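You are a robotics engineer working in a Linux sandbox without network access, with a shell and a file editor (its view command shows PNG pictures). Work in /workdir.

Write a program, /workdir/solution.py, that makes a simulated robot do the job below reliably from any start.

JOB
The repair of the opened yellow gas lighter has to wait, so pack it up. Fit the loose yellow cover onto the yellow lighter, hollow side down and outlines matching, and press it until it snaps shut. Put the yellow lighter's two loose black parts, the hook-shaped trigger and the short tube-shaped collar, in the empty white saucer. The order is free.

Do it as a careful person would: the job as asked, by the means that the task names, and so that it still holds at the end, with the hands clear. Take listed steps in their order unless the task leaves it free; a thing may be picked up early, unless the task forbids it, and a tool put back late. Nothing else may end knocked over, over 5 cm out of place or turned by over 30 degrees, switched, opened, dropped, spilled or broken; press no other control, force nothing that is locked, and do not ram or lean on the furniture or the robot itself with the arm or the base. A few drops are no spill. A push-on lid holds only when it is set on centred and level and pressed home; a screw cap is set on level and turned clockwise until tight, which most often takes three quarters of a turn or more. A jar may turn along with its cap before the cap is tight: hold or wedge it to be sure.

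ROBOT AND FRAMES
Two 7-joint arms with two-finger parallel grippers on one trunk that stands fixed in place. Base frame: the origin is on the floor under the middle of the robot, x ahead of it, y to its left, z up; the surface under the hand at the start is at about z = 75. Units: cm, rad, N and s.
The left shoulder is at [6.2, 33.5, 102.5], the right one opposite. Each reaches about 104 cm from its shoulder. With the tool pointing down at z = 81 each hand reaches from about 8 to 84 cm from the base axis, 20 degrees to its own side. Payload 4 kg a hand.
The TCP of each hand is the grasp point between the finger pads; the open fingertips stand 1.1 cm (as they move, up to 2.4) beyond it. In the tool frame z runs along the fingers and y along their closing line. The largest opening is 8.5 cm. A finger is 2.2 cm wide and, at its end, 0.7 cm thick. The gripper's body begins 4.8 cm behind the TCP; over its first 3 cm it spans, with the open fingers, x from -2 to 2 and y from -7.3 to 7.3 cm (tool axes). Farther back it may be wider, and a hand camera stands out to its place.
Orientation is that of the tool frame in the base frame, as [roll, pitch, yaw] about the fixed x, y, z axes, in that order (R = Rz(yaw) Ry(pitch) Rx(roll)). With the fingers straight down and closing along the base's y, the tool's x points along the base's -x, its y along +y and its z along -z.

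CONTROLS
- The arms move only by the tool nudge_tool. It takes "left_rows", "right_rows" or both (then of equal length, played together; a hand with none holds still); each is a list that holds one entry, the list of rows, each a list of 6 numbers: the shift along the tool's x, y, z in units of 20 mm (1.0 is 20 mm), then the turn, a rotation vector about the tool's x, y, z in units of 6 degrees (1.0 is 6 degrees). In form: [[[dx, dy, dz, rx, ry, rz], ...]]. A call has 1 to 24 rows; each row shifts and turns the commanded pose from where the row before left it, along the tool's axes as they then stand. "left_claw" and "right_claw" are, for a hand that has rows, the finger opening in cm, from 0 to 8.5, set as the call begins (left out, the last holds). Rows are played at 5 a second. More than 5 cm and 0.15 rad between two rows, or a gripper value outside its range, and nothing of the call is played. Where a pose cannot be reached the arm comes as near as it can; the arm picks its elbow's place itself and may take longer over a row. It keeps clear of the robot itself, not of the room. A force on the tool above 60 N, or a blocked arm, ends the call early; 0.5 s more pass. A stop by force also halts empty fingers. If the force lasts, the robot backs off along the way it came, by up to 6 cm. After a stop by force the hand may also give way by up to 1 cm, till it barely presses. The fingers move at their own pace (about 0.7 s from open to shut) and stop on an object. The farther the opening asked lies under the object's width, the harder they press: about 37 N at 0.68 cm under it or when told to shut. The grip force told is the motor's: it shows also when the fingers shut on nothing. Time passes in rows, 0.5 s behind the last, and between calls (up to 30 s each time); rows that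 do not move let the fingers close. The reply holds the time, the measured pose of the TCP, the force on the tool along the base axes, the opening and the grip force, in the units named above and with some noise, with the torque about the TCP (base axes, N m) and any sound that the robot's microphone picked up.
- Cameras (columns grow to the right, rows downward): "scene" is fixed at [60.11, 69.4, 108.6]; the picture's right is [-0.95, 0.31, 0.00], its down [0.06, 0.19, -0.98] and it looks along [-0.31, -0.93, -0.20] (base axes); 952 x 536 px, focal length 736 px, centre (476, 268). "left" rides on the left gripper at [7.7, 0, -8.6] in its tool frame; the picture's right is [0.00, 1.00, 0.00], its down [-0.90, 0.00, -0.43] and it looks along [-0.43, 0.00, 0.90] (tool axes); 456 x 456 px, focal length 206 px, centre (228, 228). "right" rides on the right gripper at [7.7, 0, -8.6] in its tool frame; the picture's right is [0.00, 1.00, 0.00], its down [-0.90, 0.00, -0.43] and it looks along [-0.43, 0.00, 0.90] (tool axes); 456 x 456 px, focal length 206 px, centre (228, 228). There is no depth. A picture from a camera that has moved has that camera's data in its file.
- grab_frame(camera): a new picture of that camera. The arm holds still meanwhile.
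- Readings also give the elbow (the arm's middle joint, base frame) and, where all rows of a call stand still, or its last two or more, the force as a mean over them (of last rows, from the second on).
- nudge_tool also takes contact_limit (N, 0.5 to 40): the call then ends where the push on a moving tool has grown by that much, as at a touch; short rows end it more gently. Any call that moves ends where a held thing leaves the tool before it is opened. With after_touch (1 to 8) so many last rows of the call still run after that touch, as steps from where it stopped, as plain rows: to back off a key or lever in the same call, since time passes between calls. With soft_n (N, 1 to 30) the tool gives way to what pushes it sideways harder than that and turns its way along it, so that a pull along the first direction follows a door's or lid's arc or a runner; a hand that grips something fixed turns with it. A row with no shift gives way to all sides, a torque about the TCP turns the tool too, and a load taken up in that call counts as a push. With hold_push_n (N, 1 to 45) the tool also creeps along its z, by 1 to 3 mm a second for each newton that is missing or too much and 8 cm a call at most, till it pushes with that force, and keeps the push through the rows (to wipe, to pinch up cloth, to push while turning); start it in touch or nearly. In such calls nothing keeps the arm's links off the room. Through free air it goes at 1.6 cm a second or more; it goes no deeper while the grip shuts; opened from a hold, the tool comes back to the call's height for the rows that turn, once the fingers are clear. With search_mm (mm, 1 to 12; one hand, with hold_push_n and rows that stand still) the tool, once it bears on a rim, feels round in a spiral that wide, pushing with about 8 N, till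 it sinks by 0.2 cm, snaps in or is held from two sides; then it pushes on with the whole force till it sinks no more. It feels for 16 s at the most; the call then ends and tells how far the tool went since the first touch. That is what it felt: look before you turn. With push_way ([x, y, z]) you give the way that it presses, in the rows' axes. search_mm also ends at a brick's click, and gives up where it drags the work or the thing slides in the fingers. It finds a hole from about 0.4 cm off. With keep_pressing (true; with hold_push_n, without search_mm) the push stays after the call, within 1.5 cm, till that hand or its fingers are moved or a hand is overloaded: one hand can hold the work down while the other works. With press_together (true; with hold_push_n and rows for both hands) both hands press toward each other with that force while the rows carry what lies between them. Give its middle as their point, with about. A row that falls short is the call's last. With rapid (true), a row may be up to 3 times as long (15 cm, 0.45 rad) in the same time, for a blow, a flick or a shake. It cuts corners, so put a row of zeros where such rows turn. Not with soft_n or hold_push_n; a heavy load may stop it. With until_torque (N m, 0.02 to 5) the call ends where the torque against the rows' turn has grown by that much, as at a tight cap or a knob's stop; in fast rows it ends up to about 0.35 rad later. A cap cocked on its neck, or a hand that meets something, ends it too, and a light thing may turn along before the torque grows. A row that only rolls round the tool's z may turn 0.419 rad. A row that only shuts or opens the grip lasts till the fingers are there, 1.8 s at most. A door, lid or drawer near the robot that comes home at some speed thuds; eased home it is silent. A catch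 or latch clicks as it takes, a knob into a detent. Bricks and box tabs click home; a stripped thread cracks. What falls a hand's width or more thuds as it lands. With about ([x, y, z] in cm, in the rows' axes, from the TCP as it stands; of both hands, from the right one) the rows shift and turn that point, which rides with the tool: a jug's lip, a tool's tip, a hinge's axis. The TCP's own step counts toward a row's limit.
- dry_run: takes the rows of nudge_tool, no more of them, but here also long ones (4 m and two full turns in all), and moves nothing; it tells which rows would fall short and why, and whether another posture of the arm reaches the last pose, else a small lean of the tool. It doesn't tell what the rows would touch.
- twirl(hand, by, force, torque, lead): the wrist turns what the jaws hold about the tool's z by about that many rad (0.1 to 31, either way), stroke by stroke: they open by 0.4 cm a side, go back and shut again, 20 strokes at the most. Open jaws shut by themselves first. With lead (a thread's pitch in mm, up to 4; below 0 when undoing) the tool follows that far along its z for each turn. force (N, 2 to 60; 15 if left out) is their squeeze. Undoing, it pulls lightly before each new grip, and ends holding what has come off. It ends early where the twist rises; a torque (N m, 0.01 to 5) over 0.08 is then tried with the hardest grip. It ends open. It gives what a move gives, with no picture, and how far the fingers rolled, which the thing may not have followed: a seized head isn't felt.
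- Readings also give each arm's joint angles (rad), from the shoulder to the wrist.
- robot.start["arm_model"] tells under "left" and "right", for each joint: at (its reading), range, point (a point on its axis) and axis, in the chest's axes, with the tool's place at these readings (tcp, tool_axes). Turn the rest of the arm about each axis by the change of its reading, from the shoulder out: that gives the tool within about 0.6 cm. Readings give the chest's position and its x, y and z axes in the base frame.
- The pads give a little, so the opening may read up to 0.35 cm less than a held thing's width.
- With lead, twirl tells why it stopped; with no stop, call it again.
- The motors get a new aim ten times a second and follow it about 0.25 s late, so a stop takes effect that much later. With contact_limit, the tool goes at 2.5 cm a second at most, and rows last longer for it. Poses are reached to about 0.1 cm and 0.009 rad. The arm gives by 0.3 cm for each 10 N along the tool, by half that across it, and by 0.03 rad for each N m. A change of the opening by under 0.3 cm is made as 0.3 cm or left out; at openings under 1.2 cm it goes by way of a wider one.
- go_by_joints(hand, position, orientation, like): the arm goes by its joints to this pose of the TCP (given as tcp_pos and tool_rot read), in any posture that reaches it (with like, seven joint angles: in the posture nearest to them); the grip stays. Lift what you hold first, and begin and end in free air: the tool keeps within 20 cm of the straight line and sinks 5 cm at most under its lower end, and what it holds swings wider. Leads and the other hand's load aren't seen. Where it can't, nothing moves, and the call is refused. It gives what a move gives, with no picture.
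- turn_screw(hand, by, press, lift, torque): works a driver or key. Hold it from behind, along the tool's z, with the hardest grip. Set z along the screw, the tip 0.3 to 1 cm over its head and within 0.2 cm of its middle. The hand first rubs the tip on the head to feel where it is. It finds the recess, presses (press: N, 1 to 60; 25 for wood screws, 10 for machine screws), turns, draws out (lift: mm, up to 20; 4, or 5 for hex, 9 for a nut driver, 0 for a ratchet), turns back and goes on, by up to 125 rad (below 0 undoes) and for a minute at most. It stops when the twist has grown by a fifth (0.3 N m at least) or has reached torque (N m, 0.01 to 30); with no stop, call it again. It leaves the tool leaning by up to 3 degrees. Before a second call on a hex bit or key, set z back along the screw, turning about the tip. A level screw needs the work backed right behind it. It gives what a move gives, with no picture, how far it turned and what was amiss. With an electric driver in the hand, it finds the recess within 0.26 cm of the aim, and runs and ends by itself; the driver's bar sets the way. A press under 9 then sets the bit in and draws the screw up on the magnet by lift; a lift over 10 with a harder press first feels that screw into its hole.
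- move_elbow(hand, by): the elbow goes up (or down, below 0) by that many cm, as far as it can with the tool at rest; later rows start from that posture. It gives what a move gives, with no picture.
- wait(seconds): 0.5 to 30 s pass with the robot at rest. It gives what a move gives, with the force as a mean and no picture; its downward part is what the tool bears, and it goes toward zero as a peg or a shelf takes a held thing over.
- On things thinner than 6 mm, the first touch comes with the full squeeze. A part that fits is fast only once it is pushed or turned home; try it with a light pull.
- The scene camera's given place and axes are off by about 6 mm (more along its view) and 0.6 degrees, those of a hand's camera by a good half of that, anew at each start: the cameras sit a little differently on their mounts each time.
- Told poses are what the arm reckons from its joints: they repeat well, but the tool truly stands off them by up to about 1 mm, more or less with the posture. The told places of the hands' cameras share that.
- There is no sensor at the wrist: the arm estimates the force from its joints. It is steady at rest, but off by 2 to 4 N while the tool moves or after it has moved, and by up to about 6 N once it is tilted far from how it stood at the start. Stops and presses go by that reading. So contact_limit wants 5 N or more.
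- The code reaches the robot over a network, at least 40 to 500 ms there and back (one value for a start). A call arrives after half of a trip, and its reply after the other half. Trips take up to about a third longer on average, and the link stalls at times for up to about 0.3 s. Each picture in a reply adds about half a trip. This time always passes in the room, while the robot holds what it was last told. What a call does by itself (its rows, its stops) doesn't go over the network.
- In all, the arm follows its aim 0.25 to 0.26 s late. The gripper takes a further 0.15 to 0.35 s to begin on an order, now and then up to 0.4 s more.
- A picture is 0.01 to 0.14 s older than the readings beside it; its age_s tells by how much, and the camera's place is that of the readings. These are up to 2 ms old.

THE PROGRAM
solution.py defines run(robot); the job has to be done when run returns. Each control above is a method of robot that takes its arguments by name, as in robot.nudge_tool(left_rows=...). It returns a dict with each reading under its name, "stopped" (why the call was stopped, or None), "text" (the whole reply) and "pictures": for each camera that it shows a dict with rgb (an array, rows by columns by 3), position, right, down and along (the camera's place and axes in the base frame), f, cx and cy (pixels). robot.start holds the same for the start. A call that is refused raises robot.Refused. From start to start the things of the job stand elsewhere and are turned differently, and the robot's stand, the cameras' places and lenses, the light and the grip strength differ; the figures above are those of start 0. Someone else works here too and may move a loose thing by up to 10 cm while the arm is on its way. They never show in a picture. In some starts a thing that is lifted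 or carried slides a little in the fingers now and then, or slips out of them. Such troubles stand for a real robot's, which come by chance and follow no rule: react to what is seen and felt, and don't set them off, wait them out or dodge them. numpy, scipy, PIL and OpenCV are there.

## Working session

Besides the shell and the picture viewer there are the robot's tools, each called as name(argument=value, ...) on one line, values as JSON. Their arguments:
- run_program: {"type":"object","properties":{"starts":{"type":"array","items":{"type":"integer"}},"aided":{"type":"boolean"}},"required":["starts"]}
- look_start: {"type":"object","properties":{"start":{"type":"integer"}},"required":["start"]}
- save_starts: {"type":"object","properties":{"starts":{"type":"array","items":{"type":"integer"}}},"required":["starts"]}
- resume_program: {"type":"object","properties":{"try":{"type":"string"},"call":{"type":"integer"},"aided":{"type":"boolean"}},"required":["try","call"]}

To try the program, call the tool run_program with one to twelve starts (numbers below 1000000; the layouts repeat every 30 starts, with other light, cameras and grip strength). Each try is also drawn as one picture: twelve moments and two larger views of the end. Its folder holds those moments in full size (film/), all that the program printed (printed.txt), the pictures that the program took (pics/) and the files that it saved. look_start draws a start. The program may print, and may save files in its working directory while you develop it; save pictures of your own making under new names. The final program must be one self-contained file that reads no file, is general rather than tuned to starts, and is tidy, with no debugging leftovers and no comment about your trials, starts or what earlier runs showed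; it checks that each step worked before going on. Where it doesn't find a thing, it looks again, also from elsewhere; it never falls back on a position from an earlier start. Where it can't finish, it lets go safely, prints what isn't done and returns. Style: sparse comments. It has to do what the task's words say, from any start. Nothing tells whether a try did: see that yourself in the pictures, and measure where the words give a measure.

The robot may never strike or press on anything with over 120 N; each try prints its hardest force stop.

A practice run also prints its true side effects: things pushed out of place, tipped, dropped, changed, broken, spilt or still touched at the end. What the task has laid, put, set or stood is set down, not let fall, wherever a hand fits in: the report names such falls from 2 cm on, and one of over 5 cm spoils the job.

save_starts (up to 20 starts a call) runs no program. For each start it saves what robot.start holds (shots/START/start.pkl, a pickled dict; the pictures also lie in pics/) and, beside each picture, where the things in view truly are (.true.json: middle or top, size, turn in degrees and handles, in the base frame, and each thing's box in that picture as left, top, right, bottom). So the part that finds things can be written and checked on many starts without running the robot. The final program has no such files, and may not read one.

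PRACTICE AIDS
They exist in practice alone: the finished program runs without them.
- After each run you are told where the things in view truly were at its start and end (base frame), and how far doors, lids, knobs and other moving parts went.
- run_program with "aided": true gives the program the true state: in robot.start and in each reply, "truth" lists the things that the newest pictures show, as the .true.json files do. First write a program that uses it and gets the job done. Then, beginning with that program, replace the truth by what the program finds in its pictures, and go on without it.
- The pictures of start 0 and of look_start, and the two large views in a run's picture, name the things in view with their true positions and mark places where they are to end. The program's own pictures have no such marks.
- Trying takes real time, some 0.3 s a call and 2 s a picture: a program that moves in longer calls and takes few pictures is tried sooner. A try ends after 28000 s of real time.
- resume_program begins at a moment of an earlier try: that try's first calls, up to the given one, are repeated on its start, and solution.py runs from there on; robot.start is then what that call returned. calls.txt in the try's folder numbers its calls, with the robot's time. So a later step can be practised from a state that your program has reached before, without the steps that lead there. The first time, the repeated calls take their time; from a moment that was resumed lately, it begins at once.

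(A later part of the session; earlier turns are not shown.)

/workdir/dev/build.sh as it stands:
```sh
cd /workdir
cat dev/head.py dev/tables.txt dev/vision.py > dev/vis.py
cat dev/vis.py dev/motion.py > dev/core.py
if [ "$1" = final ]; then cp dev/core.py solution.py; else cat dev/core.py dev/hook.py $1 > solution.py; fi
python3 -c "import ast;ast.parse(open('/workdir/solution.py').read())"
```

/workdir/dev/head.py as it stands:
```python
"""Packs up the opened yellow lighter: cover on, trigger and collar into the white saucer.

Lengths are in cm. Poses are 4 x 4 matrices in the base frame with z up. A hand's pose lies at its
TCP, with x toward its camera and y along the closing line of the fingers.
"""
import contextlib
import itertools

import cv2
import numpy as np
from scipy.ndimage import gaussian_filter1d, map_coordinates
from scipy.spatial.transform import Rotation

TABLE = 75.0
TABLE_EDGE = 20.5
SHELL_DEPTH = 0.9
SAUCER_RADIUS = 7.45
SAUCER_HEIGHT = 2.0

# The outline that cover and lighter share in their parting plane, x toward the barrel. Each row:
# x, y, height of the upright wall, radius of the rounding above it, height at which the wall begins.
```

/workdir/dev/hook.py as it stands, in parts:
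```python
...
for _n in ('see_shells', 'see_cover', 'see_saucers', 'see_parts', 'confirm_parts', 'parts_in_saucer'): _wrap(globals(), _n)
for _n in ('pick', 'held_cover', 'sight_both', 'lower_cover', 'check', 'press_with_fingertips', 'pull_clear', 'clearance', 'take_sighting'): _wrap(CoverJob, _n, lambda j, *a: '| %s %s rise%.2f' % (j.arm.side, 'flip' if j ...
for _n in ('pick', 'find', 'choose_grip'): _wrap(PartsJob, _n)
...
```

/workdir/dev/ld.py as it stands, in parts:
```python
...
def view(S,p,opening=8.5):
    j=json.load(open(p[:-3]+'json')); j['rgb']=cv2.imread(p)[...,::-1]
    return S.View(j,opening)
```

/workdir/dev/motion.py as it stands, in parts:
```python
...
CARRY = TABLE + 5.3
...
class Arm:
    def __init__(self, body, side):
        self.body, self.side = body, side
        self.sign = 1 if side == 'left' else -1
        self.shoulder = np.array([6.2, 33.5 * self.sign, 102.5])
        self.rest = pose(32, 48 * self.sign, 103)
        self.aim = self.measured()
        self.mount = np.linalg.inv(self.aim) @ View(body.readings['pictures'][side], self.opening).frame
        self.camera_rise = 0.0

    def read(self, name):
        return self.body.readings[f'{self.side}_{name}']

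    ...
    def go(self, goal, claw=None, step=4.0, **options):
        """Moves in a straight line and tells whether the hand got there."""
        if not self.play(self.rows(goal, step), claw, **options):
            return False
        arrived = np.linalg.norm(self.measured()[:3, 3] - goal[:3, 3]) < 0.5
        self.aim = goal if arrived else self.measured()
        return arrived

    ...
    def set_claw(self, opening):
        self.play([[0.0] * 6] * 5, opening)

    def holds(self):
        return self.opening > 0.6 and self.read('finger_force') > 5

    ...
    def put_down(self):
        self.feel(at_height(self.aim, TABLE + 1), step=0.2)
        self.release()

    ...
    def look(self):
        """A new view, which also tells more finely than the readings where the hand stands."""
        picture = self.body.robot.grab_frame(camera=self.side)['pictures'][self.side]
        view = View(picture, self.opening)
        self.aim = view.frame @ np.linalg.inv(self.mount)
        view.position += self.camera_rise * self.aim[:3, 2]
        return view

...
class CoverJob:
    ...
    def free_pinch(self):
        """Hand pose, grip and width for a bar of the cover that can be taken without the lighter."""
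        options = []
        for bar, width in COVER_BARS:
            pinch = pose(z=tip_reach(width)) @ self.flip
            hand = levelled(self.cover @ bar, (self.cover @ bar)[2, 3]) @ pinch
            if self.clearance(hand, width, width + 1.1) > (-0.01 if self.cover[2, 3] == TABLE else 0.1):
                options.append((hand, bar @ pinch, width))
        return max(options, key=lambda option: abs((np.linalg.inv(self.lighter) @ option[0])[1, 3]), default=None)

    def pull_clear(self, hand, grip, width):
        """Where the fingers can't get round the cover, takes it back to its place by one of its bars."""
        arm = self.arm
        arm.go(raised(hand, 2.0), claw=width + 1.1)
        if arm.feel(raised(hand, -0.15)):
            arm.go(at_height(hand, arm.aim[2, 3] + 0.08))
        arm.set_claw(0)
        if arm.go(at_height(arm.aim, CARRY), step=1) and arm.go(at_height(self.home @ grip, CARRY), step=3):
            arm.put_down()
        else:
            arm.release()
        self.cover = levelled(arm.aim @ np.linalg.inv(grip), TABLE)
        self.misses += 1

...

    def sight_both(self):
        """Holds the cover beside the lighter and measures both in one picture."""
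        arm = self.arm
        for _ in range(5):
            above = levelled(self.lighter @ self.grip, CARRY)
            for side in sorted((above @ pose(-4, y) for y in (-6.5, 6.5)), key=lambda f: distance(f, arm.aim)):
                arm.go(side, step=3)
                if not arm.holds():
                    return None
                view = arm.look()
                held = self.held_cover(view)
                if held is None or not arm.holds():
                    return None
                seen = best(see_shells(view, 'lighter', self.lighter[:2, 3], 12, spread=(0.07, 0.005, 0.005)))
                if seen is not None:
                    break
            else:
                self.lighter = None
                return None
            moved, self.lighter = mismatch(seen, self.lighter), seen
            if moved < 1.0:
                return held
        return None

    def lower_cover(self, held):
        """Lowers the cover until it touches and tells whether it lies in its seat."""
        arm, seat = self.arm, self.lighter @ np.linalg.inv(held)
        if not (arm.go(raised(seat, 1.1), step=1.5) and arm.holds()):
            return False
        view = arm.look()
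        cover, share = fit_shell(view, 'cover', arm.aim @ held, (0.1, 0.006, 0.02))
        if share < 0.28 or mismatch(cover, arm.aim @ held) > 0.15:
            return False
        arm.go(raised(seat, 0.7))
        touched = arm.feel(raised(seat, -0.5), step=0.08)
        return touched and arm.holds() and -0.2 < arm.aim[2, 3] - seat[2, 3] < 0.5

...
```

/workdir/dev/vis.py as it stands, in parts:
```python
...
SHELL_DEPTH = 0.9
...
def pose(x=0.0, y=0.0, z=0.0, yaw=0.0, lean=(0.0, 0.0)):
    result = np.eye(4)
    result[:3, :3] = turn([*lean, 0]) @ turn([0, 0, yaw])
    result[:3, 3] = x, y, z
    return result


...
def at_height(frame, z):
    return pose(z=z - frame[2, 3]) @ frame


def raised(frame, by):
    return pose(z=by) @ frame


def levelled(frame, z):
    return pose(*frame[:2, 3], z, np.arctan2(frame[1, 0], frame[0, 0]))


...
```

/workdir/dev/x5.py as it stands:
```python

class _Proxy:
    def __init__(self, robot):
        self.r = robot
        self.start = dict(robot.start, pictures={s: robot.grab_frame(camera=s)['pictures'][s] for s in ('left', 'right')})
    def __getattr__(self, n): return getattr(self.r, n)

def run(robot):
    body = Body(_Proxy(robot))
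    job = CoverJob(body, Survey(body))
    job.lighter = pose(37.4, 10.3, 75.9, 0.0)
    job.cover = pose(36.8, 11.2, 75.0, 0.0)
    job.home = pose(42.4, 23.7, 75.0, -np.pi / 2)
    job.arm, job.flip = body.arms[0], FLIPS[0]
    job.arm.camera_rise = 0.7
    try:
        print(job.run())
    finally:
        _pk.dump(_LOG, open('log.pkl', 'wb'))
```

```bash
cd /workdir && sed 's/ J\[.*E\[[^]]*\]//' runs/037_start431/trace.txt | cut -c1-260; ls runs/037_start431 runs/037_start431/pics
```

```text
go (left <37.20 11.20 82.50 y0.0 l0.0,0.0> 8.50)  -> True t98 z82.50 o8.48 g0 F[0.2, 0.0, 0.3]   
look 0 <37.17 11.20 82.49 y0.1 l-0.1,-0.1>
see_shells (#0 cover [36.8 11.2] 12) {'spread': '(0.80 0.10 0.10)'} -> ((1.40 <36.53 11.09 75.77 y2.9 l-21.9,-2.0>) (0.94 <37.67 9.17 75.10 y-8.0 l-11.1,1.1>)) 
see_cover (#0 [36.8 11.2] <37.40 10.30 75.90 y0.0 l0.0,0.0>)  -> <36.55 11.09 75.81 y2.9 l-21.1,-1.7> 
take_sighting ( <36.55 11.09 75.81 y2.9 l-21.1,-1.7>)  -> None | left  rise0.70
clearance ( <36.88 11.91 77.91 y2.9 l-21.1,-1.7> 4.20 5.60)  -> -0.21 | left  rise0.70
go (left <36.88 11.91 79.51 y2.9 l-21.1,-1.7>) {'claw': '5.60'} -> True t101 z79.54 o5.60 g0 F[-0.3, 0.0, 0.1]   lig[43.2, 8.9, 75.7]/-8.0/0 cov[36.6, 11.7, 76.2]/3.0/22
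go (left <36.88 11.91 77.81 y2.9 l-21.1,-1.7>) {'step': '0.12', 'contact_limit': '5.00'} -> False t105 z78.04 o5.60 g0 F[0.8, 0.3, 1.8] the force on the tool changed by  lig[43.2, 8.9, 75.7]/-8.0/0 cov[36.6, 11.7, 76.2]/3.0/22
go (left <36.88 11.91 78.28 y2.9 l-21.1,-1.7>)  -> True t106 z78.25 o5.60 g0 F[0.9, 0.3, -0.2]   lig[43.2, 8.9, 75.7]/-8.0/0 cov[36.6, 11.7, 76.2]/3.0/22
go (left <36.88 11.91 78.28 y2.9 l-21.1,-1.7>) {'claw': '5.60'} -> True t107 z78.25 o5.60 g0 F[0.3, 0.7, -0.5]   lig[43.2, 8.9, 75.7]/-8.0/0 cov[36.6, 11.7, 76.2]/3.0/22
set_claw (left 6.80)  -> None t109 z78.25 o6.80 g0 F[0.2, 0.7, -0.5]   lig[43.2, 8.9, 75.7]/-8.0/0 cov[36.6, 11.7, 76.2]/3.0/22
go (left <36.88 11.91 82.50 y2.9 l-21.1,-1.7>)  -> True t110 z82.53 o6.80 g0 F[-0.4, -0.2, -0.1]   
pick ()  -> False | left  rise0.70
go (left <36.88 11.91 82.50 y2.9 l0.0,0.0> 8.50)  -> True t112 z82.53 o8.48 g0 F[0.2, -0.1, 0.0]   
look 1 <36.91 11.96 82.54 y2.9 l-0.3,-0.0>
see_shells (#1 cover [36.55 11.09] 12) {'spread': '(0.80 0.10 0.10)'} -> ((1.39 <36.54 11.10 75.88 y3.0 l-21.4,-2.2>)) 
see_cover (#1 [36.55 11.09] <37.40 10.30 75.90 y0.0 l0.0,0.0>)  -> <36.55 11.10 75.91 y3.0 l-22.1,-2.3> 
take_sighting ( <36.55 11.10 75.91 y3.0 l-22.1,-2.3>)  -> None | left  rise0.70
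clearance ( <36.86 11.97 78.00 y3.0 l-22.1,-2.3> 4.20 5.60)  -> -0.17 | left  rise0.70
go (left <36.86 11.97 79.60 y3.0 l-22.1,-2.3>) {'claw': '5.60'} -> True t115 z79.56 o5.60 g0 F[0.8, 0.2, 0.4]   lig[43.2, 8.9, 75.7]/-8.0/0 cov[36.6, 11.7, 76.2]/3.0/22
go (left <36.86 11.97 77.90 y3.0 l-22.1,-2.3>) {'step': '0.12', 'contact_limit': '5.00'} -> True t119 z78.09 o5.60 g0 F[-0.3, 0.1, 3.8]   lig[43.2, 8.9, 75.7]/-8.0/0 cov[36.6, 11.7, 76.2]/3.0/22
set_claw (left 3.30)  -> None t121 z78.06 o4.16 g31 F[-0.2, 0.2, 3.5]   lig[43.2, 8.9, 75.7]/-8.0/0 cov[36.6, 11.2, 76.2]/1.0/22
pick ()  -> True | left  rise0.70
go (left <36.86 11.97 80.30 y3.0 l-22.1,-2.3>) {'claw': '0', 'step': '1'} -> True t122 z80.36 o4.16 g30 F[0.3, -0.2, -0.3]   
go (left <33.80 16.80 80.30 y0.0 l0.0,0.0>) {'step': '3'} -> True t124 z80.33 o4.16 g30 F[0.1, -0.9, -0.2]   
look 2 <33.85 16.81 80.31 y0.0 l0.4,-0.1>
see_shells (#2 cover [33.46 16.82] 2 78.06)  -> ((1.34 <33.42 16.34 78.09 y-1.8 l0.0,0.9>)) 
held_cover ( #2)  -> <-0.43 -0.48 -2.29 y-2.0 l0.1,1.8> | left  rise0.70
see_shells (#2 lighter [37.4 10.3] 12) {'spread': '(0.07 0.01 0.01)'} -> ((1.56 <37.55 9.21 75.92 y-8.4 l-0.1,0.0>)) 
go (left <34.93 16.17 80.30 y-8.4 l0.0,0.0>) {'step': '3'} -> True t126 z80.35 o4.16 g30 F[-0.1, 0.5, 0.1]   
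look 3 <34.94 16.16 80.36 y-8.6 l0.0,0.1>
see_shells (#3 cover [34.54 16.22] 2 78.11)  -> ((1.23 <34.42 15.75 78.15 y-10.3 l0.1,0.9>)) 
held_cover ( #3)  -> <-0.44 -0.48 -2.33 y-1.9 l-0.0,1.9> | left  rise0.70
see_shells (#3 lighter [37.55  9.21] 12) {'spread': '(0.07 0.01 0.01)'} -> ((1.54 <37.48 9.22 75.94 y-8.3 l-0.1,0.1>)) 
sight_both ()  -> <-0.44 -0.48 -2.33 y-1.9 l-0.0,1.9> | left  rise0.70
go (left <37.91 9.66 79.38 y-6.3 l-0.2,-1.8>) {'step': '1.50'} -> True t130 z79.34 o4.16 g30 F[0.1, 0.9, 0.6]   lig[43.2, 8.9, 75.7]/-8.0/0 cov[37.6, 9.7, 77.4]/-8.0/1
look 4 <37.94 9.71 79.35 y-6.3 l-0.8,-1.7>
go (left <37.91 9.66 78.98 y-6.3 l-0.2,-1.8>)  -> True t131 z79.00 o4.16 g30 F[0.0, -1.3, 1.1]   lig[43.2, 8.9, 75.7]/-8.0/0 cov[37.5, 9.6, 77.1]/-8.0/0
go (left <37.91 9.66 77.78 y-6.3 l-0.2,-1.8>) {'step': '0.08', 'contact_limit': '5.00'} -> False t134 z78.44 o4.16 g30 F[-0.4, 0.1, 1.7] the force on the tool changed by  lig[43.1, 8.8, 75.8]/-8.0/0 cov[37.6, 9.6, 76.5]/-8.0/0
lower_cover ( <-0.44 -0.48 -2.33 y-1.9 l-0.0,1.9>)  -> True | left  rise0.70
go (left <37.91 9.62 76.94 y-6.4 l0.1,-1.8>) {'step': '0.10', 'contact_limit': '22'} -> False t138 z78.30 o4.16 g31 F[-1.2, -0.2, 1.4] the force on the tool changed by snap lig[43.2, 8.8, 75.7]/-8.0/0 cov[37.6, 9.6, 76.4]/-8.0/0
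set_claw (left 5.36)  -> None t140 z78.30 o5.40 g0 F[-0.3, -0.3, 0.8]   lig[43.2, 8.8, 75.7]/-8.0/0 cov[37.6, 9.6, 76.4]/-8.0/0
go (left <37.91 9.61 82.50 y-6.3 l-0.0,-2.3>)  -> True t141 z82.50 o5.40 g0 F[0.1, -0.2, 0.5]   
go (left <34.32 11.67 85.00 y-37.8 l0.0,0.0> 8.50)  -> True t143 z85.01 o8.48 g0 F[0.9, 0.0, -0.7]   
look 5 <34.35 11.71 85.01 y-37.7 l0.2,0.4>
see_shells (#5 cover [37.48  9.22] 12 75.94)  -> ((1.73 <37.28 9.25 76.00 y-8.4 l-0.0,0.1>)) 
see_shells (#5 lighter [37.48  9.22] 12 75.94)  -> () 
check ()  -> True | left  rise0.70
runs/037_start431:
calls.txt
film
film.png
log.pkl
pics
printed.txt
solution.py
trace.txt

runs/037_start431/pics:
067_left.json
067_left.png
068_right.json
068_right.png
070_left.json
070_left.png
080_left.json
080_left.png
088_left.json
088_left.png
090_left.json
090_left.png
093_left.json
093_left.png
101_left.json
101_left.png
```

```bash
cd /workdir && sed 's/    job.arm.camera_rise = 0.7/    job.arm.camera_rise = 0.7; job.misses = 2/' dev/x5.py > dev/x6.py && sh dev/build.sh dev/x6.py
```

```text
(no output)
```

resume_program(try="036_start431", call=50, aided=true)

```text
start 431: the program ran to its end; ended at 213 s after 65 calls; force stops 0; side effects: none; picture: runs/038_start431/film.png
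truly, at the start (base frame, cm): gas lighter middle [43.1, 10.5, 75.7], turned 0.0 degrees; lighter trigger middle [36.3, -3.8, 75.4], turned -167.0 degrees; parts saucer middle [42.0, -27.3, 76.0], turned 22.0 degrees; lighter collar middle [74.0, -1.6, 75.9], turned -174.0 degrees; lighter cover middle [42.5, 23.7, 75.5], turned -90.0 degrees; ignition wire middle [40.5, 10.8, 76.1]; gas hose middle [39.8, 10.5, 75.6]; yellow lighter igniter button middle [37.7, 11.1, 75.9], slid to -0.0 (shut 0.0, open 0.4); yellow lighter gas lever middle [36.6, 10.1, 76.1], slid to -0.0 (shut 0.0, open 0.4); yellow lighter flame lever middle [35.7, 8.8, 75.9], turned to 0.0 degrees (shut -14.0, open 14.0); tape roll middle [67.2, 34.5, 76.3], turned -70.0 degrees; tweezers middle [60.5, 47.6, 75.4], turned -8.0 degrees; small screwdriver middle [67.5, -0.7, 75.8], turned 51.0 degrees; tweezer arm middle [60.0, 48.1, 75.4], turned to -0.0 degrees (shut 0.0, open 4.0); nozzle insulator middle [63.7, 4.5, 75.4], turned -62.0 degrees; lace mat middle [70.0, 10.0, 75.0], its own corners [[57.6, 27.3, 75.0], [57.6, -7.4, 75.0], [82.4, -7.4, 75.0], [82.4, 27.3, 75.0]], 100% lying open
truly, at the end (base frame, cm): gas lighter middle [43.1, 8.9, 75.7], turned -9.0 degrees; lighter trigger middle [36.3, -3.8, 75.4], turned -167.0 degrees; parts saucer middle [42.0, -27.3, 76.0], turned 22.0 degrees; lighter collar middle [74.0, -1.6, 75.9], turned -174.0 degrees; lighter cover middle [37.5, 9.7, 76.4], turned -9.0 degrees; gas hose middle [39.8, 9.4, 75.6]; ignition wire middle [40.6, 9.6, 76.0]; nozzle insulator middle [63.7, 4.5, 75.4], turned -62.0 degrees; small screwdriver middle [67.5, -0.7, 75.8], turned 51.0 degrees; lace mat middle [70.0, 10.0, 75.0], its own corners [[57.6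, 27.3, 75.0], [57.6, -7.4, 75.0], [82.4, -7.4, 75.0], [82.4, 27.3, 75.0]], 100% lying open; tape roll middle [67.2, 34.5, 76.3], turned -70.0 degrees; tweezers middle [60.5, 47.6, 75.4], turned -8.0 degrees
truly, parts that move: yellow lighter igniter button slides from 0 (shut) to 4 (open) mm: -0 at the start, -0 to -0 on the way, -0 at the end; yellow lighter gas lever slides from 0 (shut) to 4 (open) mm: -0 at the start, -0 to -0 on the way, -0 at the end; yellow lighter flame lever turns from -14 (shut) to 14 (open) degrees: 0 at the start, 0 to 0 on the way, 0 at the end; tweezer arm turns from 0 (shut) to 4 (open) degrees: -0 at the start, -0 to -0 on the way, -0 at the end
True
```

```bash
cd /workdir && sed 's/ J\[.*E\[[^]]*\]//' runs/038_start431/trace.txt | grep -v '^see_shells' | cut -c1-250 | head -60
```

```text
go (left <37.20 11.20 82.50 y0.0 l0.0,0.0> 8.50)  -> True t98 z82.49 o8.48 g0 F[-0.8, -0.6, 0.4]   
look 0 <37.17 11.18 82.53 y-0.1 l-0.1,-0.1>
see_cover (#0 [36.8 11.2] <37.40 10.30 75.90 y0.0 l0.0,0.0>)  -> <36.62 11.10 76.02 y2.8 l-23.8,-3.0> 
take_sighting ( <36.62 11.10 76.02 y2.8 l-23.8,-3.0>)  -> None | left  rise0.70
clearance ( <36.90 12.03 78.09 y2.8 l-23.8,-3.0> 4.20 5.60)  -> -0.17 | left  rise0.70
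clearance ( <38.96 10.00 79.05 y7.0 l0.0,0.0> 1.15 2.25)  -> 0.58 | left  rise0.70
clearance ( <38.85 13.10 77.68 y2.8 l0.0,0.0> 0.35 1.45)  -> -0.79 | left  rise0.70
go (left <38.96 10.00 81.05 y7.0 l0.0,0.0>) {'claw': '2.25'} -> True t101 z81.03 o2.20 g0 F[0.4, 0.2, 0.1]   
go (left <38.96 10.00 78.90 y7.0 l0.0,0.0>) {'step': '0.12', 'contact_limit': '5.00'} -> True t106 z78.86 o2.20 g0 F[0.3, 1.4, 1.5]   lig[43.2, 8.9, 75.7]/-8.0/0 cov[36.6, 11.6, 76.2]/1.0/22
set_claw (left 0)  -> None t108 z78.93 o1.16 g30 F[0.1, 0.9, 2.8]   lig[43.1, 8.9, 75.8]/-8.0/0 cov[36.6, 11.3, 77.0]/2.0/6
go (left <38.96 10.00 80.30 y7.0 l0.0,0.0>) {'step': '1'} -> True t109 z80.27 o1.16 g30 F[0.2, -0.3, -0.2]   
go (left <41.07 21.40 80.30 y-85.4 l0.0,0.0>) {'step': '3'} -> True t112 z80.28 o1.16 g31 F[0.2, 0.3, 0.4]   
go (left <41.07 21.40 76.00 y-85.4 l0.0,0.0>) {'step': '0.20', 'contact_limit': '5.00'} -> False t116 z77.65 o1.16 g31 F[0.3, 0.3, 0.6] the force on the tool changed by  lig[43.1, 8.9, 75.7]/-8.0/0 cov[42.4, 23.9, 75.7]/-90.0/6
set_claw (left 2.36)  -> None t118 z77.63 o2.32 g0 F[-0.2, 0.6, -0.5]   lig[43.1, 8.9, 75.7]/-8.0/0 cov[42.4, 23.8, 75.5]/-90.0/0
go (left <41.01 21.53 82.50 y-85.0 l0.3,0.1>)  -> True t120 z82.50 o2.32 g0 F[0.9, -0.6, -0.8]   
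pull_clear ( <38.96 10.00 79.05 y7.0 l0.0,0.0> <2.30 -1.33 2.42 y4.6 l0.0,0.0> 1.15)  -> None | left  rise0.70
go (left <42.32 23.45 82.50 y-89.6 l0.0,0.0> 8.50)  -> True t121 z82.42 o8.53 g0 F[0.7, -0.1, 0.2]   
look 1 <42.30 23.49 82.43 y-90.1 l-0.2,-0.0>
see_cover (#1 [42.32 23.85] <37.40 10.30 75.90 y0.0 l0.0,0.0>)  -> <41.94 23.85 75.03 y-90.6 l0.1,-0.9> 
take_sighting ( <41.94 23.85 75.03 y-90.6 l0.1,-0.9>)  -> None | left  rise0.67
clearance ( <41.94 23.45 77.25 y-90.6 l0.0,0.0> 4.20 5.60)  -> 0.03 | left  rise0.67
go (left <41.94 23.45 78.85 y-90.6 l0.0,0.0>) {'claw': '5.60'} -> True t124 z78.89 o5.64 g0 F[1.0, -0.2, 0.6]   lig[43.1, 8.9, 75.7]/-8.0/0 cov[42.4, 23.8, 75.5]/-90.0/0
go (left <41.94 23.45 76.05 y-90.6 l0.0,0.0>) {'step': '0.12', 'contact_limit': '5.00'} -> False t128 z76.98 o5.64 g0 F[-0.5, 0.4, 1.1] the force on the tool changed by  lig[43.1, 8.9, 75.7]/-8.0/0 cov[42.4, 23.8, 75.5]/-90.0/0
go (left <41.94 23.45 77.22 y-90.6 l0.0,0.0>)  -> True t129 z77.18 o5.64 g0 F[-0.2, -0.4, 0.6]   lig[43.1, 8.9, 75.7]/-8.0/0 cov[42.4, 23.8, 75.5]/-90.0/0
set_claw (left 3.30)  -> None t131 z77.24 o4.20 g30 F[1.7, -0.2, -0.6]   lig[43.1, 8.9, 75.7]/-8.0/0 cov[42.0, 23.8, 75.5]/-93.0/0
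pick ()  -> True | left  rise0.67
go (left <41.94 23.45 80.30 y-90.6 l0.0,0.0>) {'claw': '0', 'step': '1'} -> True t133 z80.35 o4.20 g30 F[-0.1, -0.2, -0.3]   
go (left <33.80 16.80 80.30 y0.0 l0.0,0.0>) {'step': '3'} -> False t134 z80.31 o2.80 g1 F[0.8, 0.2, -0.3] the held thing left the tool; th  
sight_both ()  -> None | left  rise0.67
set_claw (left 4.00)  -> None t137 z80.32 o4.00 g0 F[1.1, 0.8, -0.4]   
go (left <39.45 21.32 82.50 y-62.4 l0.0,-0.3>)  -> True t138 z82.52 o4.00 g0 F[0.5, -0.2, -1.4]   
go (left <39.46 21.32 82.50 y-62.4 l0.0,0.0> 8.50)  -> True t139 z82.47 o8.53 g0 F[1.1, 0.4, -0.2]   
look 2 <39.44 21.39 82.52 y-62.5 l-0.3,0.2>
see_cover (#2 [39.28 21.68] <37.40 10.30 75.90 y0.0 l0.0,0.0>)  -> <40.73 23.03 75.00 y-86.7 l0.2,-0.6> 
go (left <40.73 22.62 82.50 y-86.7 l0.0,0.0> 8.50)  -> True t142 z82.53 o8.53 g0 F[-0.4, -0.7, 0.6]   
look 3 <40.77 22.64 82.54 y-86.7 l0.2,-0.1>
see_cover (#3 [40.73 23.03] <37.40 10.30 75.90 y0.0 l0.0,0.0>)  -> <40.68 23.23 74.98 y-86.7 l0.3,-0.9> 
take_sighting ( <40.68 23.23 74.98 y-86.7 l0.3,-0.9>)  -> None | left  rise0.70
clearance ( <40.70 22.83 77.25 y-86.7 l0.0,0.0> 4.20 5.60)  -> 0.03 | left  rise0.70
go (left <40.70 22.83 78.85 y-86.7 l0.0,0.0>) {'claw': '5.60'} -> True t145 z78.83 o5.64 g0 F[0.9, 0.3, 0.0]   lig[43.1, 8.9, 75.7]/-8.0/0 cov[41.1, 23.2, 75.5]/-86.0/0
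go (left <40.70 22.83 76.05 y-86.7 l0.0,0.0>) {'step': '0.12', 'contact_limit': '5.00'} -> False t149 z76.99 o5.64 g0 F[0.4, 1.0, 1.0] the force on the tool changed by  lig[43.1, 8.9, 75.7]/-8.0/0 cov[41.1, 23.2, 75.5]/-86.0/0
go (left <40.70 22.83 77.23 y-86.7 l0.0,0.0>)  -> True t150 z77.21 o5.64 g0 F[0.3, 0.4, -0.2]   lig[43.1, 8.9, 75.7]/-8.0/0 cov[41.1, 23.2, 75.5]/-86.0/0
set_claw (left 3.30)  -> None t152 z77.24 o4.20 g30 F[1.1, -0.5, 0.4]   lig[43.1, 8.9, 75.7]/-8.0/0 cov[40.6, 23.2, 75.5]/-89.0/0
pick ()  -> True | left  rise0.70
go (left <40.70 22.83 80.30 y-86.7 l0.0,0.0>) {'claw': '0', 'step': '1'} -> False t154 z80.33 o3.08 g0 F[0.7, 0.5, -1.4] the held thing left the tool; th  
set_claw (left 4.28)  -> None t156 z80.33 o4.28 g0 F[0.8, 0.4, -1.4]   
go (left <40.62 22.81 82.50 y-86.5 l0.1,0.1>)  -> True t157 z82.59 o4.28 g0 F[-0.3, 0.0, -0.1]   
go (left <40.62 22.81 82.50 y-86.5 l0.0,0.0> 8.50)  -> True t159 z82.54 o8.53 g0 F[0.0, 0.4, -0.2]   
look 4 <40.62 22.91 82.54 y-86.5 l-0.1,0.2>
see_cover (#4 [40.59 23.21] <37.40 10.30 75.90 y0.0 l0.0,0.0>)  -> <40.23 22.91 75.06 y-90.5 l-0.2,-0.7> 
take_sighting ( <40.23 22.91 75.06 y-90.5 l-0.2,-0.7>)  -> None | left  rise0.64
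clearance ( <40.22 22.51 77.25 y-90.5 l0.0,0.0> 4.20 5.60)  -> 0.03 | left  rise0.64
go (left <40.22 22.51 78.85 y-90.5 l0.0,0.0>) {'claw': '5.60'} -> True t161 z78.82 o5.60 g0 F[0.9, -0.4, 0.7]   lig[43.1, 8.9, 75.7]/-8.0/0 cov[40.7, 22.9, 75.5]/-90.0/0
go (left <40.22 22.51 76.05 y-90.5 l0.0,0.0>) {'step': '0.12', 'contact_limit': '5.00'} -> False t165 z77.00 o5.64 g0 F[-1.3, -0.5, 1.8] the force on the tool changed by  lig[43.1, 8.9, 75.7]/-8.0/0 cov[40.7, 22.9, 75.5]/-90.0/0
go (left <40.22 22.51 77.24 y-90.5 l0.0,0.0>)  -> True t166 z77.23 o5.60 g0 F[0.0, -1.0, 0.6]   lig[43.1, 8.9, 75.7]/-8.0/0 cov[40.7, 22.9, 75.5]/-90.0/0
set_claw (left 3.30)  -> None t169 z77.28 o4.20 g30 F[-0.2, 1.0, 3.2]   lig[43.1, 8.9, 75.7]/-8.0/0 cov[40.2, 22.9, 75.5]/-93.0/0
pick ()  -> True | left  rise0.64
go (left <40.22 22.51 80.30 y-90.5 l0.0,0.0>) {'claw': '0', 'step': '1'} -> True t170 z80.29 o4.20 g30 F[1.3, 0.3, -0.2]   
go (left <33.80 16.80 80.30 y0.0 l0.0,0.0>) {'step': '3'} -> False t172 z80.32 o2.56 g2 F[0.4, 1.2, 0.3] the held thing left the tool; th  
sight_both ()  -> None | left  rise0.64
```

```bash
cd /workdir && cat > solution.py <<'EOF'
def run(robot):
    s = robot.start
    print({k: s[k] for k in ('left_tcp_pos', 'left_tool_rot', 'left_opening', 'left_finger_force')})
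    robot.grab_frame(camera='left')
    r = robot.grab_frame(camera='scene')
    print([(t['name'], t['centre'], t['yaw'], t['tilt']) for t in r.get('truth', []) if t['name'] in ('lighter cover', 'gas lighter')])
EOF
```

```text
(no output)
```

resume_program(try="036_start431", call=64, aided=true)

```text
start 431: the program ran to its end; ended at 125 s after 2 calls; force stops 0; side effects: lighter cover is still touched; picture: runs/039_start431/film.png
truly, at the start (base frame, cm): gas lighter middle [43.1, 10.5, 75.7], turned 0.0 degrees; lighter trigger middle [36.3, -3.8, 75.4], turned -167.0 degrees; parts saucer middle [42.0, -27.3, 76.0], turned 22.0 degrees; lighter collar middle [74.0, -1.6, 75.9], turned -174.0 degrees; lighter cover middle [42.5, 23.7, 75.5], turned -90.0 degrees; ignition wire middle [40.5, 10.8, 76.1]; gas hose middle [39.8, 10.5, 75.6]; yellow lighter igniter button middle [37.7, 11.1, 75.9], slid to -0.0 (shut 0.0, open 0.4); yellow lighter gas lever middle [36.6, 10.1, 76.1], slid to -0.0 (shut 0.0, open 0.4); yellow lighter flame lever middle [35.7, 8.8, 75.9], turned to 0.0 degrees (shut -14.0, open 14.0); tape roll middle [67.2, 34.5, 76.3], turned -70.0 degrees; tweezers middle [60.5, 47.6, 75.4], turned -8.0 degrees; small screwdriver middle [67.5, -0.7, 75.8], turned 51.0 degrees; tweezer arm middle [60.0, 48.1, 75.4], turned to -0.0 degrees (shut 0.0, open 4.0); nozzle insulator middle [63.7, 4.5, 75.4], turned -62.0 degrees; lace mat middle [70.0, 10.0, 75.0], its own corners [[57.6, 27.3, 75.0], [57.6, -7.4, 75.0], [82.4, -7.4, 75.0], [82.4, 27.3, 75.0]], 100% lying open
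truly, at the end (base frame, cm): gas lighter middle [43.1, 7.9, 75.7], turned -10.0 degrees; lighter trigger middle [36.3, -3.8, 75.4], turned -167.0 degrees; parts saucer middle [42.0, -27.3, 76.0], turned 22.0 degrees; lighter collar middle [74.0, -1.6, 75.9], turned -174.0 degrees; ignition wire middle [40.5, 8.7, 76.0]; gas hose middle [39.8, 8.5, 75.6]; lighter cover middle [36.7, 10.3, 76.2], turned 1.0 degrees; yellow lighter flame lever middle [35.5, 7.6, 75.9], turned to 0.0 degrees (shut -14.0, open 14.0); nozzle insulator middle [63.7, 4.5, 75.4], turned -62.0 degrees; small screwdriver middle [67.5, -0.7, 75.8], turned 51.0 degrees; lace mat middle [70.0, 10.0, 75.0], its own corners [[57.6, 27.3, 75.0], [57.6, -7.4, 75.0], [82.4, -7.4, 75.0], [82.4, 27.3, 75.0]], 100% lying open; tape roll middle [67.2, 34.5, 76.3], turned -70.0 degrees; spare slide catch middle [81.0, 12.4, 75.3], turned 16.0 degrees; tweezers middle [60.5, 47.6, 75.4], turned -8.0 degrees; tweezer arm middle [60.0, 48.1, 75.4], turned to -0.0 degrees (shut 0.0, open 4.0)
truly, parts that move: yellow lighter igniter button slides from 0 (shut) to 4 (open) mm: -0 at the start, -0 to -0 on the way, -0 at the end; yellow lighter gas lever slides from 0 (shut) to 4 (open) mm: -0 at the start, -0 to -0 on the way, -0 at the end; yellow lighter flame lever turns from -14 (shut) to 14 (open) degrees: 0 at the start, 0 to 0 on the way, 0 at the end; tweezer arm turns from 0 (shut) to 4 (open) degrees: -0 at the start, -0 to -0 on the way, -0 at the end
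{'left_tcp_pos': [39.12, 8.81, 79.45], 'left_tool_rot': [-3.137, 0.0, 0.08], 'left_opening': 0.0, 'left_finger_force': 25.0}
[('gas lighter', [43.1, 7.9, 75.7], -10.0, 0), ('lighter cover', [36.7, 10.3, 76.2], 1.0, 18)]
```

```bash
cd /workdir && cp dev/final_v3.py solution.py; ls runs/039_start431/pics; cat dev/ld.py
```

```text
087_left.json
087_left.png
088_scene.json
088_scene.png
import cv2,numpy as np,glob,json,importlib.util,sys
def load(path='/workdir/solution.py',name='s'):
    spec=importlib.util.spec_from_file_location(name,path);S=importlib.util.module_from_spec(spec);spec.loader.exec_module(S);return S
def view(S,p,opening=8.5):
    j=json.load(open(p[:-3]+'json')); j['rgb']=cv2.imread(p)[...,::-1]
    return S.View(j,opening)
```

```bash
cd /workdir && ls runs/036_start431/pics | grep png | tr '\n' ' ' && python3 - <<'EOF'
import cv2,numpy as np,glob
ps=sorted(glob.glob('runs/036_start431/pics/*left.png'))
sel=[p for p in ps if 60<=int(p.split('/')[-1][:3])<=150][:7]+['runs/039_start431/pics/087_left.png']
ims=[]
for p in sel:
    im=cv2.imread(p)[130:380,100:350]; im=cv2.resize(im,(450,450),interpolation=cv2.INTER_CUBIC)
    cv2.putText(im,p[5:8]+' '+p.split('/')[-1][:3],(5,20),0,0.7,(0,0,255),2); ims.append(im)
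while len(ims)<8: ims.append(np.zeros_like(ims[0]))
cv2.imwrite('dev/v.png',np.vstack([np.hstack(ims[:4]),np.hstack(ims[4:8])]))
EOF
```

```text
000_left.png 000_right.png 000_scene.png 008_left.png 010_left.png 015_right.png 017_right.png 020_right.png 022_right.png 028_left.png 031_left.png 033_left.png 046_left.png 049_left.png 059_left.png 066_left.png 078_left.png 092_left.png 094_left.png 108_left.png 110_left.png 123_left.png 126_left.png 136_left.png 147_left.png 153_left.png 156_left.png 158_left.png 166_left.png 172_left.png 175_left.png 177_left.png 181_right.png 183_right.png 185_right.png 188_right.png 190_right.png 193_right.png 195_right.png 205_right.png 207_right.png 209_right.png 218_right.png 225_right.png 229_left.png 231_left.png 235_right.png 238_right.png 240_right.png 242_right.png 244_right.png 246_right.png 255_right.png 262_right.png 
```

View /workdir/dev/v.png

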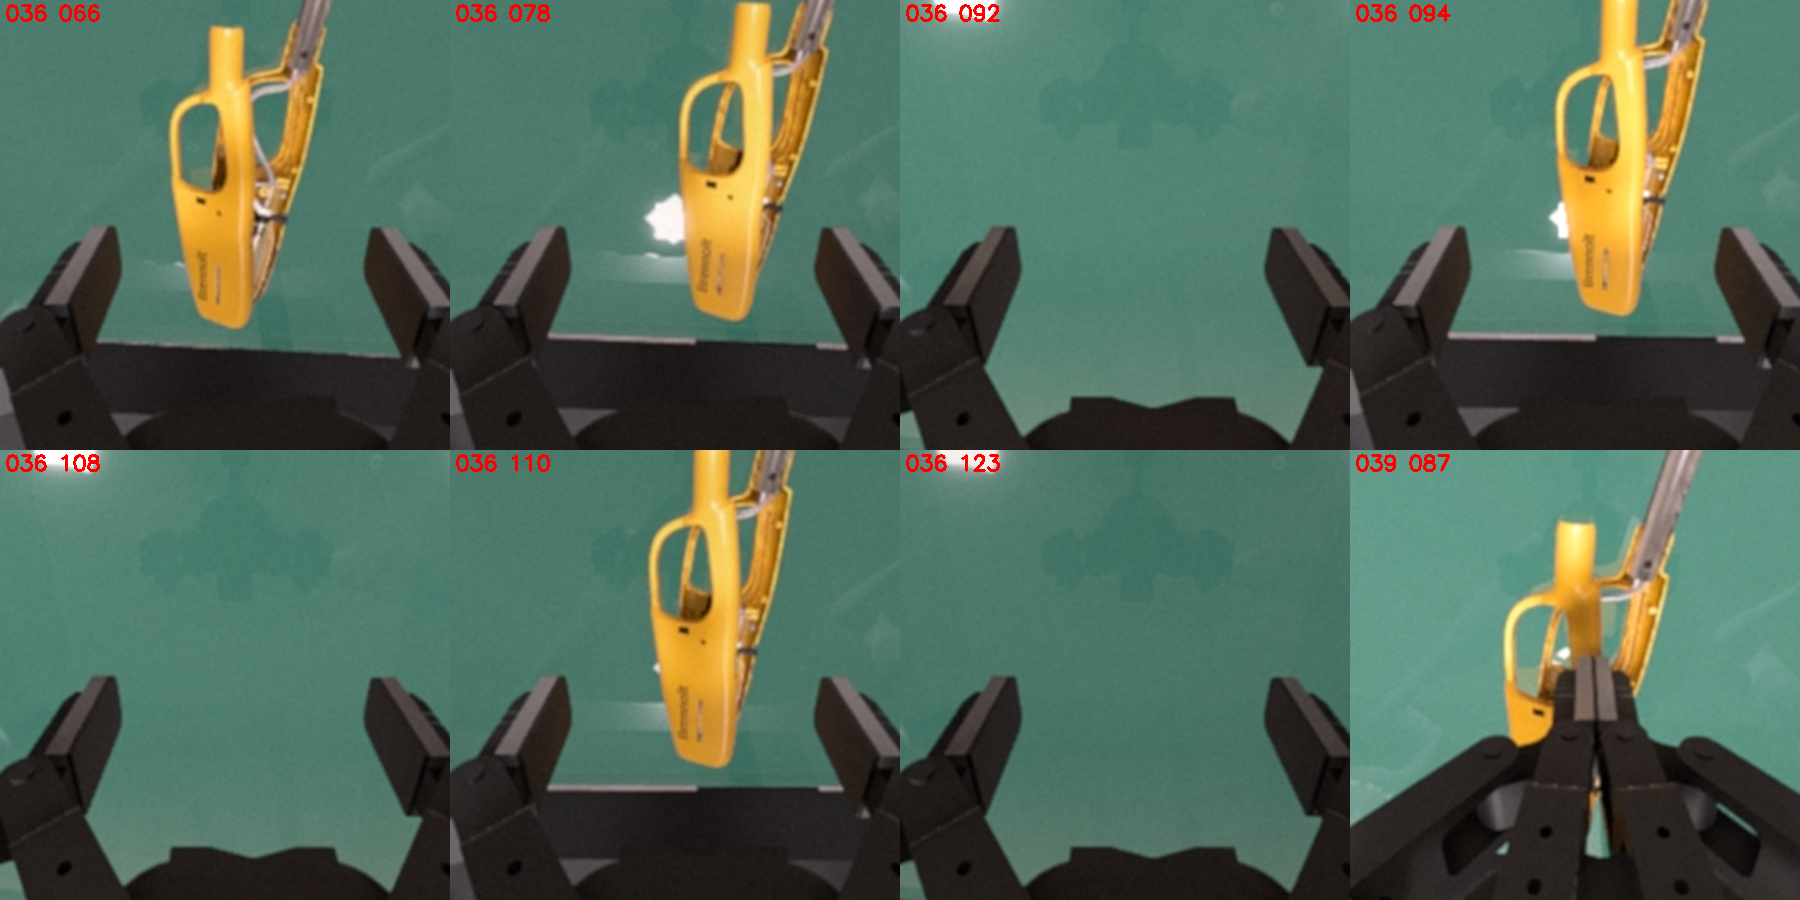

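```bash
cd /workdir && python3 - <<'EOF'
import glob,re,numpy as np
rows=[]
for p in sorted(glob.glob('runs/*/trace.txt')):
    v=[]
    for l in open(p):
        m=re.match(r'held_cover .*-> <(\S+) (\S+) (\S+) y(\S+) .*\| (\w+) (flip)?',l)
        if m: v.append((float(m[1]),float(m[2]),float(m[4]),m[5][0],bool(m[6])))
    if v: rows.append((p.split('/')[1],v))
for flip in (False,True):
    ys=[np.mean([x[1] for x in v if x[4]==flip]) for _,v in rows if any(x[4]==flip for x in v)]
    print(flip,len(ys),np.mean(ys).round(2),np.std(ys).round(2),np.round(sorted(ys),2))
print([ (n,np.round(np.ptp([x[1] for x in v]),2)) for n,v in rows if len(v)>2][:30])
EOF
sed -n 1,30p dev/tables.txt
```

```text
False 52 -0.03 0.17 [-0.48 -0.43 -0.29 -0.27 -0.26 -0.26 -0.24 -0.24 -0.23 -0.2  -0.19 -0.19
 -0.17 -0.14 -0.12 -0.09 -0.09 -0.08 -0.07 -0.07 -0.06 -0.05 -0.05 -0.04
 -0.03 -0.02 -0.02 -0.02  0.01  0.02  0.02  0.03  0.03  0.04  0.04  0.04
  0.04  0.05  0.06  0.06  0.07  0.07  0.11  0.15  0.18  0.19  0.19  0.2
  0.23  0.23  0.3   0.37]
True 4 0.08 0.2 [-0.09 -0.08  0.1   0.4 ]
[('014_start0', np.float64(0.03)), ('014_start8', np.float64(0.02)), ('015_start0', np.float64(0.05)), ('016_start1', np.float64(0.06)), ('016_start11', np.float64(0.01)), ('016_start3', np.float64(0.02)), ('017_start1', np.float64(0.06)), ('017_start14', np.float64(0.05)), ('028_start127', np.float64(0.22))]
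SHELL = np.array([
    (-7.84, -0.89, 0.31, 0.49, 0), (-7.81, -1.45, 0.31, 0.49, 0), (-7.56, -1.9, 0.3, 0.49, 0),
    (-6.98, -2.12, 0.31, 0.48, 0), (-6.07, -2.19, 0.29, 0.48, 0), (-5.07, -2.21, 0.27, 0.49, 0),
    (-4.07, -2.2, 0.27, 0.5, 0), (-3.07, -2.16, 0.27, 0.51, 0), (-2.07, -2.07, 0.28, 0.52, 0),
    (-1.07, -1.99, 0.27, 0.53, 0), (-0.07, -2.01, 0.27, 0.54, 0), (0.93, -2.01, 0.28, 0.53, 0),
    (1.93, -1.96, 0.28, 0.52, 0), (2.92, -1.86, 0.3, 0.51, 0), (3.92, -1.76, 0.3, 0.49, 0),
    (4.92, -1.62, 0.15, 0.46, 0), (5.74, -1.51, 0.02, 0.43, 0), (5.89, -1.19, 0, 0.43, 0),
    (6.83, -1.17, 0, 0.44, 0), (7.75, -1.15, 0.08, 0.46, 0), (8.01, -0.5, 0.15, 0.47, 0.6),
    (7.8, 0.18, 0.11, 0.44, 0), (6.83, 0.24, 0.07, 0.41, 0), (5.46, 0.25, 0.09, 0.39, 0),
    (5.22, 0.41, 0.11, 0.37, 0), (5.01, 0.96, 0.12, 0.35, 0), (4.7, 1.51, 0.14, 0.33, 0),
    (4.28, 1.88, 0.17, 0.32, 0), (3.78, 2.12, 0.19, 0.32, 0), (3.13, 2.25, 0.19, 0.33, 0),
    (2.13, 2.25, 0.18, 0.34, 0), (1.13, 2.2, 0.23, 0.37, 0), (-0.07, 2.09, 0.32, 0.42, 0),
    (-1.07, 1.98, 0.31, 0.44, 0), (-2.07, 1.87, 0.3, 0.45, 0), (-3.07, 1.76, 0.29, 0.46, 0),
    (-4.08, 1.61, 0.29, 0.46, 0), (-5.08, 1.44, 0.3, 0.46, 0), (-6.08, 1.24, 0.31, 0.46, 0),
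    (-7.03, 1.01, 0.32, 0.46, 0), (-7.56, 0.8, 0.31, 0.47, 0), (-7.79, 0.33, 0.31, 0.47, 0),
    (-7.81, -0.21, 0.32, 0.48, 0),
])
FINGER_HOLE = np.array([
    (0.59, 0.3, 0.59, 0.44, 0.49), (0.63, 1, 0.52, 0.43, 0.53), (0.78, 1.6, 0.38, 0.41, 0.43),
    (1.02, 1.87, 0.22, 0.38, 0), (1.93, 1.91, 0.16, 0.38, 0), (2.93, 1.93, 0.15, 0.37, 0),
    (3.62, 1.81, 0.15, 0.36, 0), (4.1, 1.56, 0.13, 0.34, 0), (4.47, 1.15, 0.08, 0.31, 0),
    (4.75, 0.51, 0.12, 0.32, 0), (4.85, -0.06, 0.23, 0.34, 0), (4.68, -0.41, 0.33, 0.36, 0.47),
    (4.14, -0.56, 0.43, 0.38, 0.48), (2.93, -0.74, 0.5, 0.4, 0.46), (1.93, -0.86, 0.54, 0.41, 0.47),
    (1.37, -0.81, 0.58, 0.42, 0.5), (0.87, -0.56, 0.6, 0.43, 0.45), (0.62, -0.15, 0.6, 0.44, 0.49),
])
```

```bash
cd /workdir && cp dev/motion.py dev/motion_v3.py && python3 - <<'EOF'
p='dev/motion.py'; s=open(p).read()
def rep(a,b):
    global s
    assert s.count(a)==1,a
    s=s.replace(a,b)
rep("        self.camera_rise = 0.0\n","        self.camera_shift = self.camera_rise = 0.0\n")
rep("        view.position += self.camera_rise * self.aim[:3, 2]\n","        view.position += self.aim[:3, :3] @ (0, self.camera_shift, self.camera_rise)\n")
rep("            hand = levelled(self.cover @ bar, (self.cover @ bar)[2, 3]) @ pinch\n",
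    "            hand = levelled(self.cover @ bar @ pose(z=SHELL_DEPTH / 2), (self.cover @ bar)[2, 3]) @ pinch\n")
rep("""        arm.set_claw(0)
        if arm.go(at_height(arm.aim, CARRY), step=1) and arm.go(at_height(self.home @ grip, CARRY), step=3):
            arm.put_down()
""","""        arm.set_claw(0)
        lifted = arm.opening > width - 0.5 and arm.go(at_height(arm.aim, CARRY), step=1)
        if lifted and arm.go(at_height(self.home @ grip, CARRY), step=3):
            arm.put_down()
""")
rep("""    def sight_both(self):
""","""    def centre_camera(self, view, held):
        \"\"\"The fingers centre the cover, which tells how far the camera sits to one side.\"\"\"
        shift = -(held @ self.grip)[1, 3]
        self.arm.camera_shift += shift
        view.position += shift * self.arm.aim[:3, 1]
        return pose(y=shift) @ held

    def sight_both(self):
""")
rep("""                if held is None or not arm.holds():
                    return None
""","""                if held is None or not arm.holds():
                    return None
                held = self.centre_camera(view, held)
""")
rep("""        if not (arm.go(raised(seat, 1.1), step=1.5) and arm.holds()):
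            return False
""","""        if not (arm.go(at_height(seat, CARRY), step=2) and arm.go(raised(seat, 1.1)) and arm.holds()):
            return False
""")
open(p,'w').write(s)
h=open('dev/hook.py').read()
h=h.replace("'| %s %s rise%.2f' % (j.arm.side, 'flip' if j.flip[0, 0] < 0 else '', j.arm.camera_rise)","'| %s %s rise%.2f shift%.2f' % (j.arm.side, 'flip' if j.flip[0, 0] < 0 else '', j.arm.camera_rise, j.arm.camera_shift)")
open('dev/hook.py','w').write(h)
x=open('dev/x6.py').read().replace('job.misses = 2','job.misses = 0; job.arm.camera_shift = 0.46').replace('job.lighter = pose(37.4, 10.3','job.lighter = pose(37.4, 10.76').replace('pose(36.8, 11.2','pose(36.8, 10.6')
open('dev/x7.py','w').write(x)
open('dev/x8.py','w').write(x.replace('job.misses = 0','job.misses = 2'))
EOF
diff dev/motion_v3.py dev/motion.py; sh dev/build.sh dev/x8.py
```

```text
42c42
<         self.camera_rise = 0.0
---
>         self.camera_shift = self.camera_rise = 0.0
166c166
<         view.position += self.camera_rise * self.aim[:3, 2]
---
>         view.position += self.aim[:3, :3] @ (0, self.camera_shift, self.camera_rise)
351c351
<             hand = levelled(self.cover @ bar, (self.cover @ bar)[2, 3]) @ pinch
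---
>             hand = levelled(self.cover @ bar @ pose(z=SHELL_DEPTH / 2), (self.cover @ bar)[2, 3]) @ pinch
363c363,364
<         if arm.go(at_height(arm.aim, CARRY), step=1) and arm.go(at_height(self.home @ grip, CARRY), step=3):
---
>         lifted = arm.opening > width - 0.5 and arm.go(at_height(arm.aim, CARRY), step=1)
>         if lifted and arm.go(at_height(self.home @ grip, CARRY), step=3):
395a397,403
>     def centre_camera(self, view, held):
>         """The fingers centre the cover, which tells how far the camera sits to one side."""
>         shift = -(held @ self.grip)[1, 3]
>         self.arm.camera_shift += shift
>         view.position += shift * self.arm.aim[:3, 1]
>         return pose(y=shift) @ held
> 
408a417
>                 held = self.centre_camera(view, held)
423c432
<         if not (arm.go(raised(seat, 1.1), step=1.5) and arm.holds()):
---
>         if not (arm.go(at_height(seat, CARRY), step=2) and arm.go(raised(seat, 1.1)) and arm.holds()):
```

resume_program(try="036_start431", call=59, aided=true)

```text
start 431: the program ran to its end; ended at 171 s after 34 calls; force stops 0; side effects: none; picture: runs/040_start431/film.png
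truly, at the start (base frame, cm): gas lighter middle [43.1, 10.5, 75.7], turned 0.0 degrees; lighter trigger middle [36.3, -3.8, 75.4], turned -167.0 degrees; parts saucer middle [42.0, -27.3, 76.0], turned 22.0 degrees; lighter collar middle [74.0, -1.6, 75.9], turned -174.0 degrees; lighter cover middle [42.5, 23.7, 75.5], turned -90.0 degrees; ignition wire middle [40.5, 10.8, 76.1]; gas hose middle [39.8, 10.5, 75.6]; yellow lighter igniter button middle [37.7, 11.1, 75.9], slid to -0.0 (shut 0.0, open 0.4); yellow lighter gas lever middle [36.6, 10.1, 76.1], slid to -0.0 (shut 0.0, open 0.4); yellow lighter flame lever middle [35.7, 8.8, 75.9], turned to 0.0 degrees (shut -14.0, open 14.0); tape roll middle [67.2, 34.5, 76.3], turned -70.0 degrees; tweezers middle [60.5, 47.6, 75.4], turned -8.0 degrees; small screwdriver middle [67.5, -0.7, 75.8], turned 51.0 degrees; tweezer arm middle [60.0, 48.1, 75.4], turned to -0.0 degrees (shut 0.0, open 4.0); nozzle insulator middle [63.7, 4.5, 75.4], turned -62.0 degrees; lace mat middle [70.0, 10.0, 75.0], its own corners [[57.6, 27.3, 75.0], [57.6, -7.4, 75.0], [82.4, -7.4, 75.0], [82.4, 27.3, 75.0]], 100% lying open
truly, at the end (base frame, cm): gas lighter middle [43.0, 8.5, 75.7], turned -10.0 degrees; lighter trigger middle [36.3, -3.8, 75.4], turned -167.0 degrees; parts saucer middle [42.0, -27.3, 76.0], turned 22.0 degrees; lighter collar middle [74.0, -1.6, 75.9], turned -174.0 degrees; lighter cover middle [37.4, 9.6, 76.4], turned -10.0 degrees; gas hose middle [39.6, 9.1, 75.6]; ignition wire middle [40.4, 9.3, 76.0]; nozzle insulator middle [63.7, 4.5, 75.4], turned -62.0 degrees; small screwdriver middle [67.5, -0.7, 75.8], turned 51.0 degrees; lace mat middle [70.0, 10.0, 75.0], its own corners [[57.6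, 27.3, 75.0], [57.6, -7.4, 75.0], [82.4, -7.4, 75.0], [82.4, 27.3, 75.0]], 100% lying open; tape roll middle [67.2, 34.5, 76.3], turned -70.0 degrees; tweezers middle [60.5, 47.6, 75.4], turned -8.0 degrees
truly, parts that move: yellow lighter igniter button slides from 0 (shut) to 4 (open) mm: -0 at the start, -0 to -0 on the way, -0 at the end; yellow lighter gas lever slides from 0 (shut) to 4 (open) mm: -0 at the start, -0 to -0 on the way, -0 at the end; yellow lighter flame lever turns from -14 (shut) to 14 (open) degrees: 0 at the start, 0 to 0 on the way, 0 at the end; tweezer arm turns from 0 (shut) to 4 (open) degrees: -0 at the start, -0 to -0 on the way, -0 at the end
True
```

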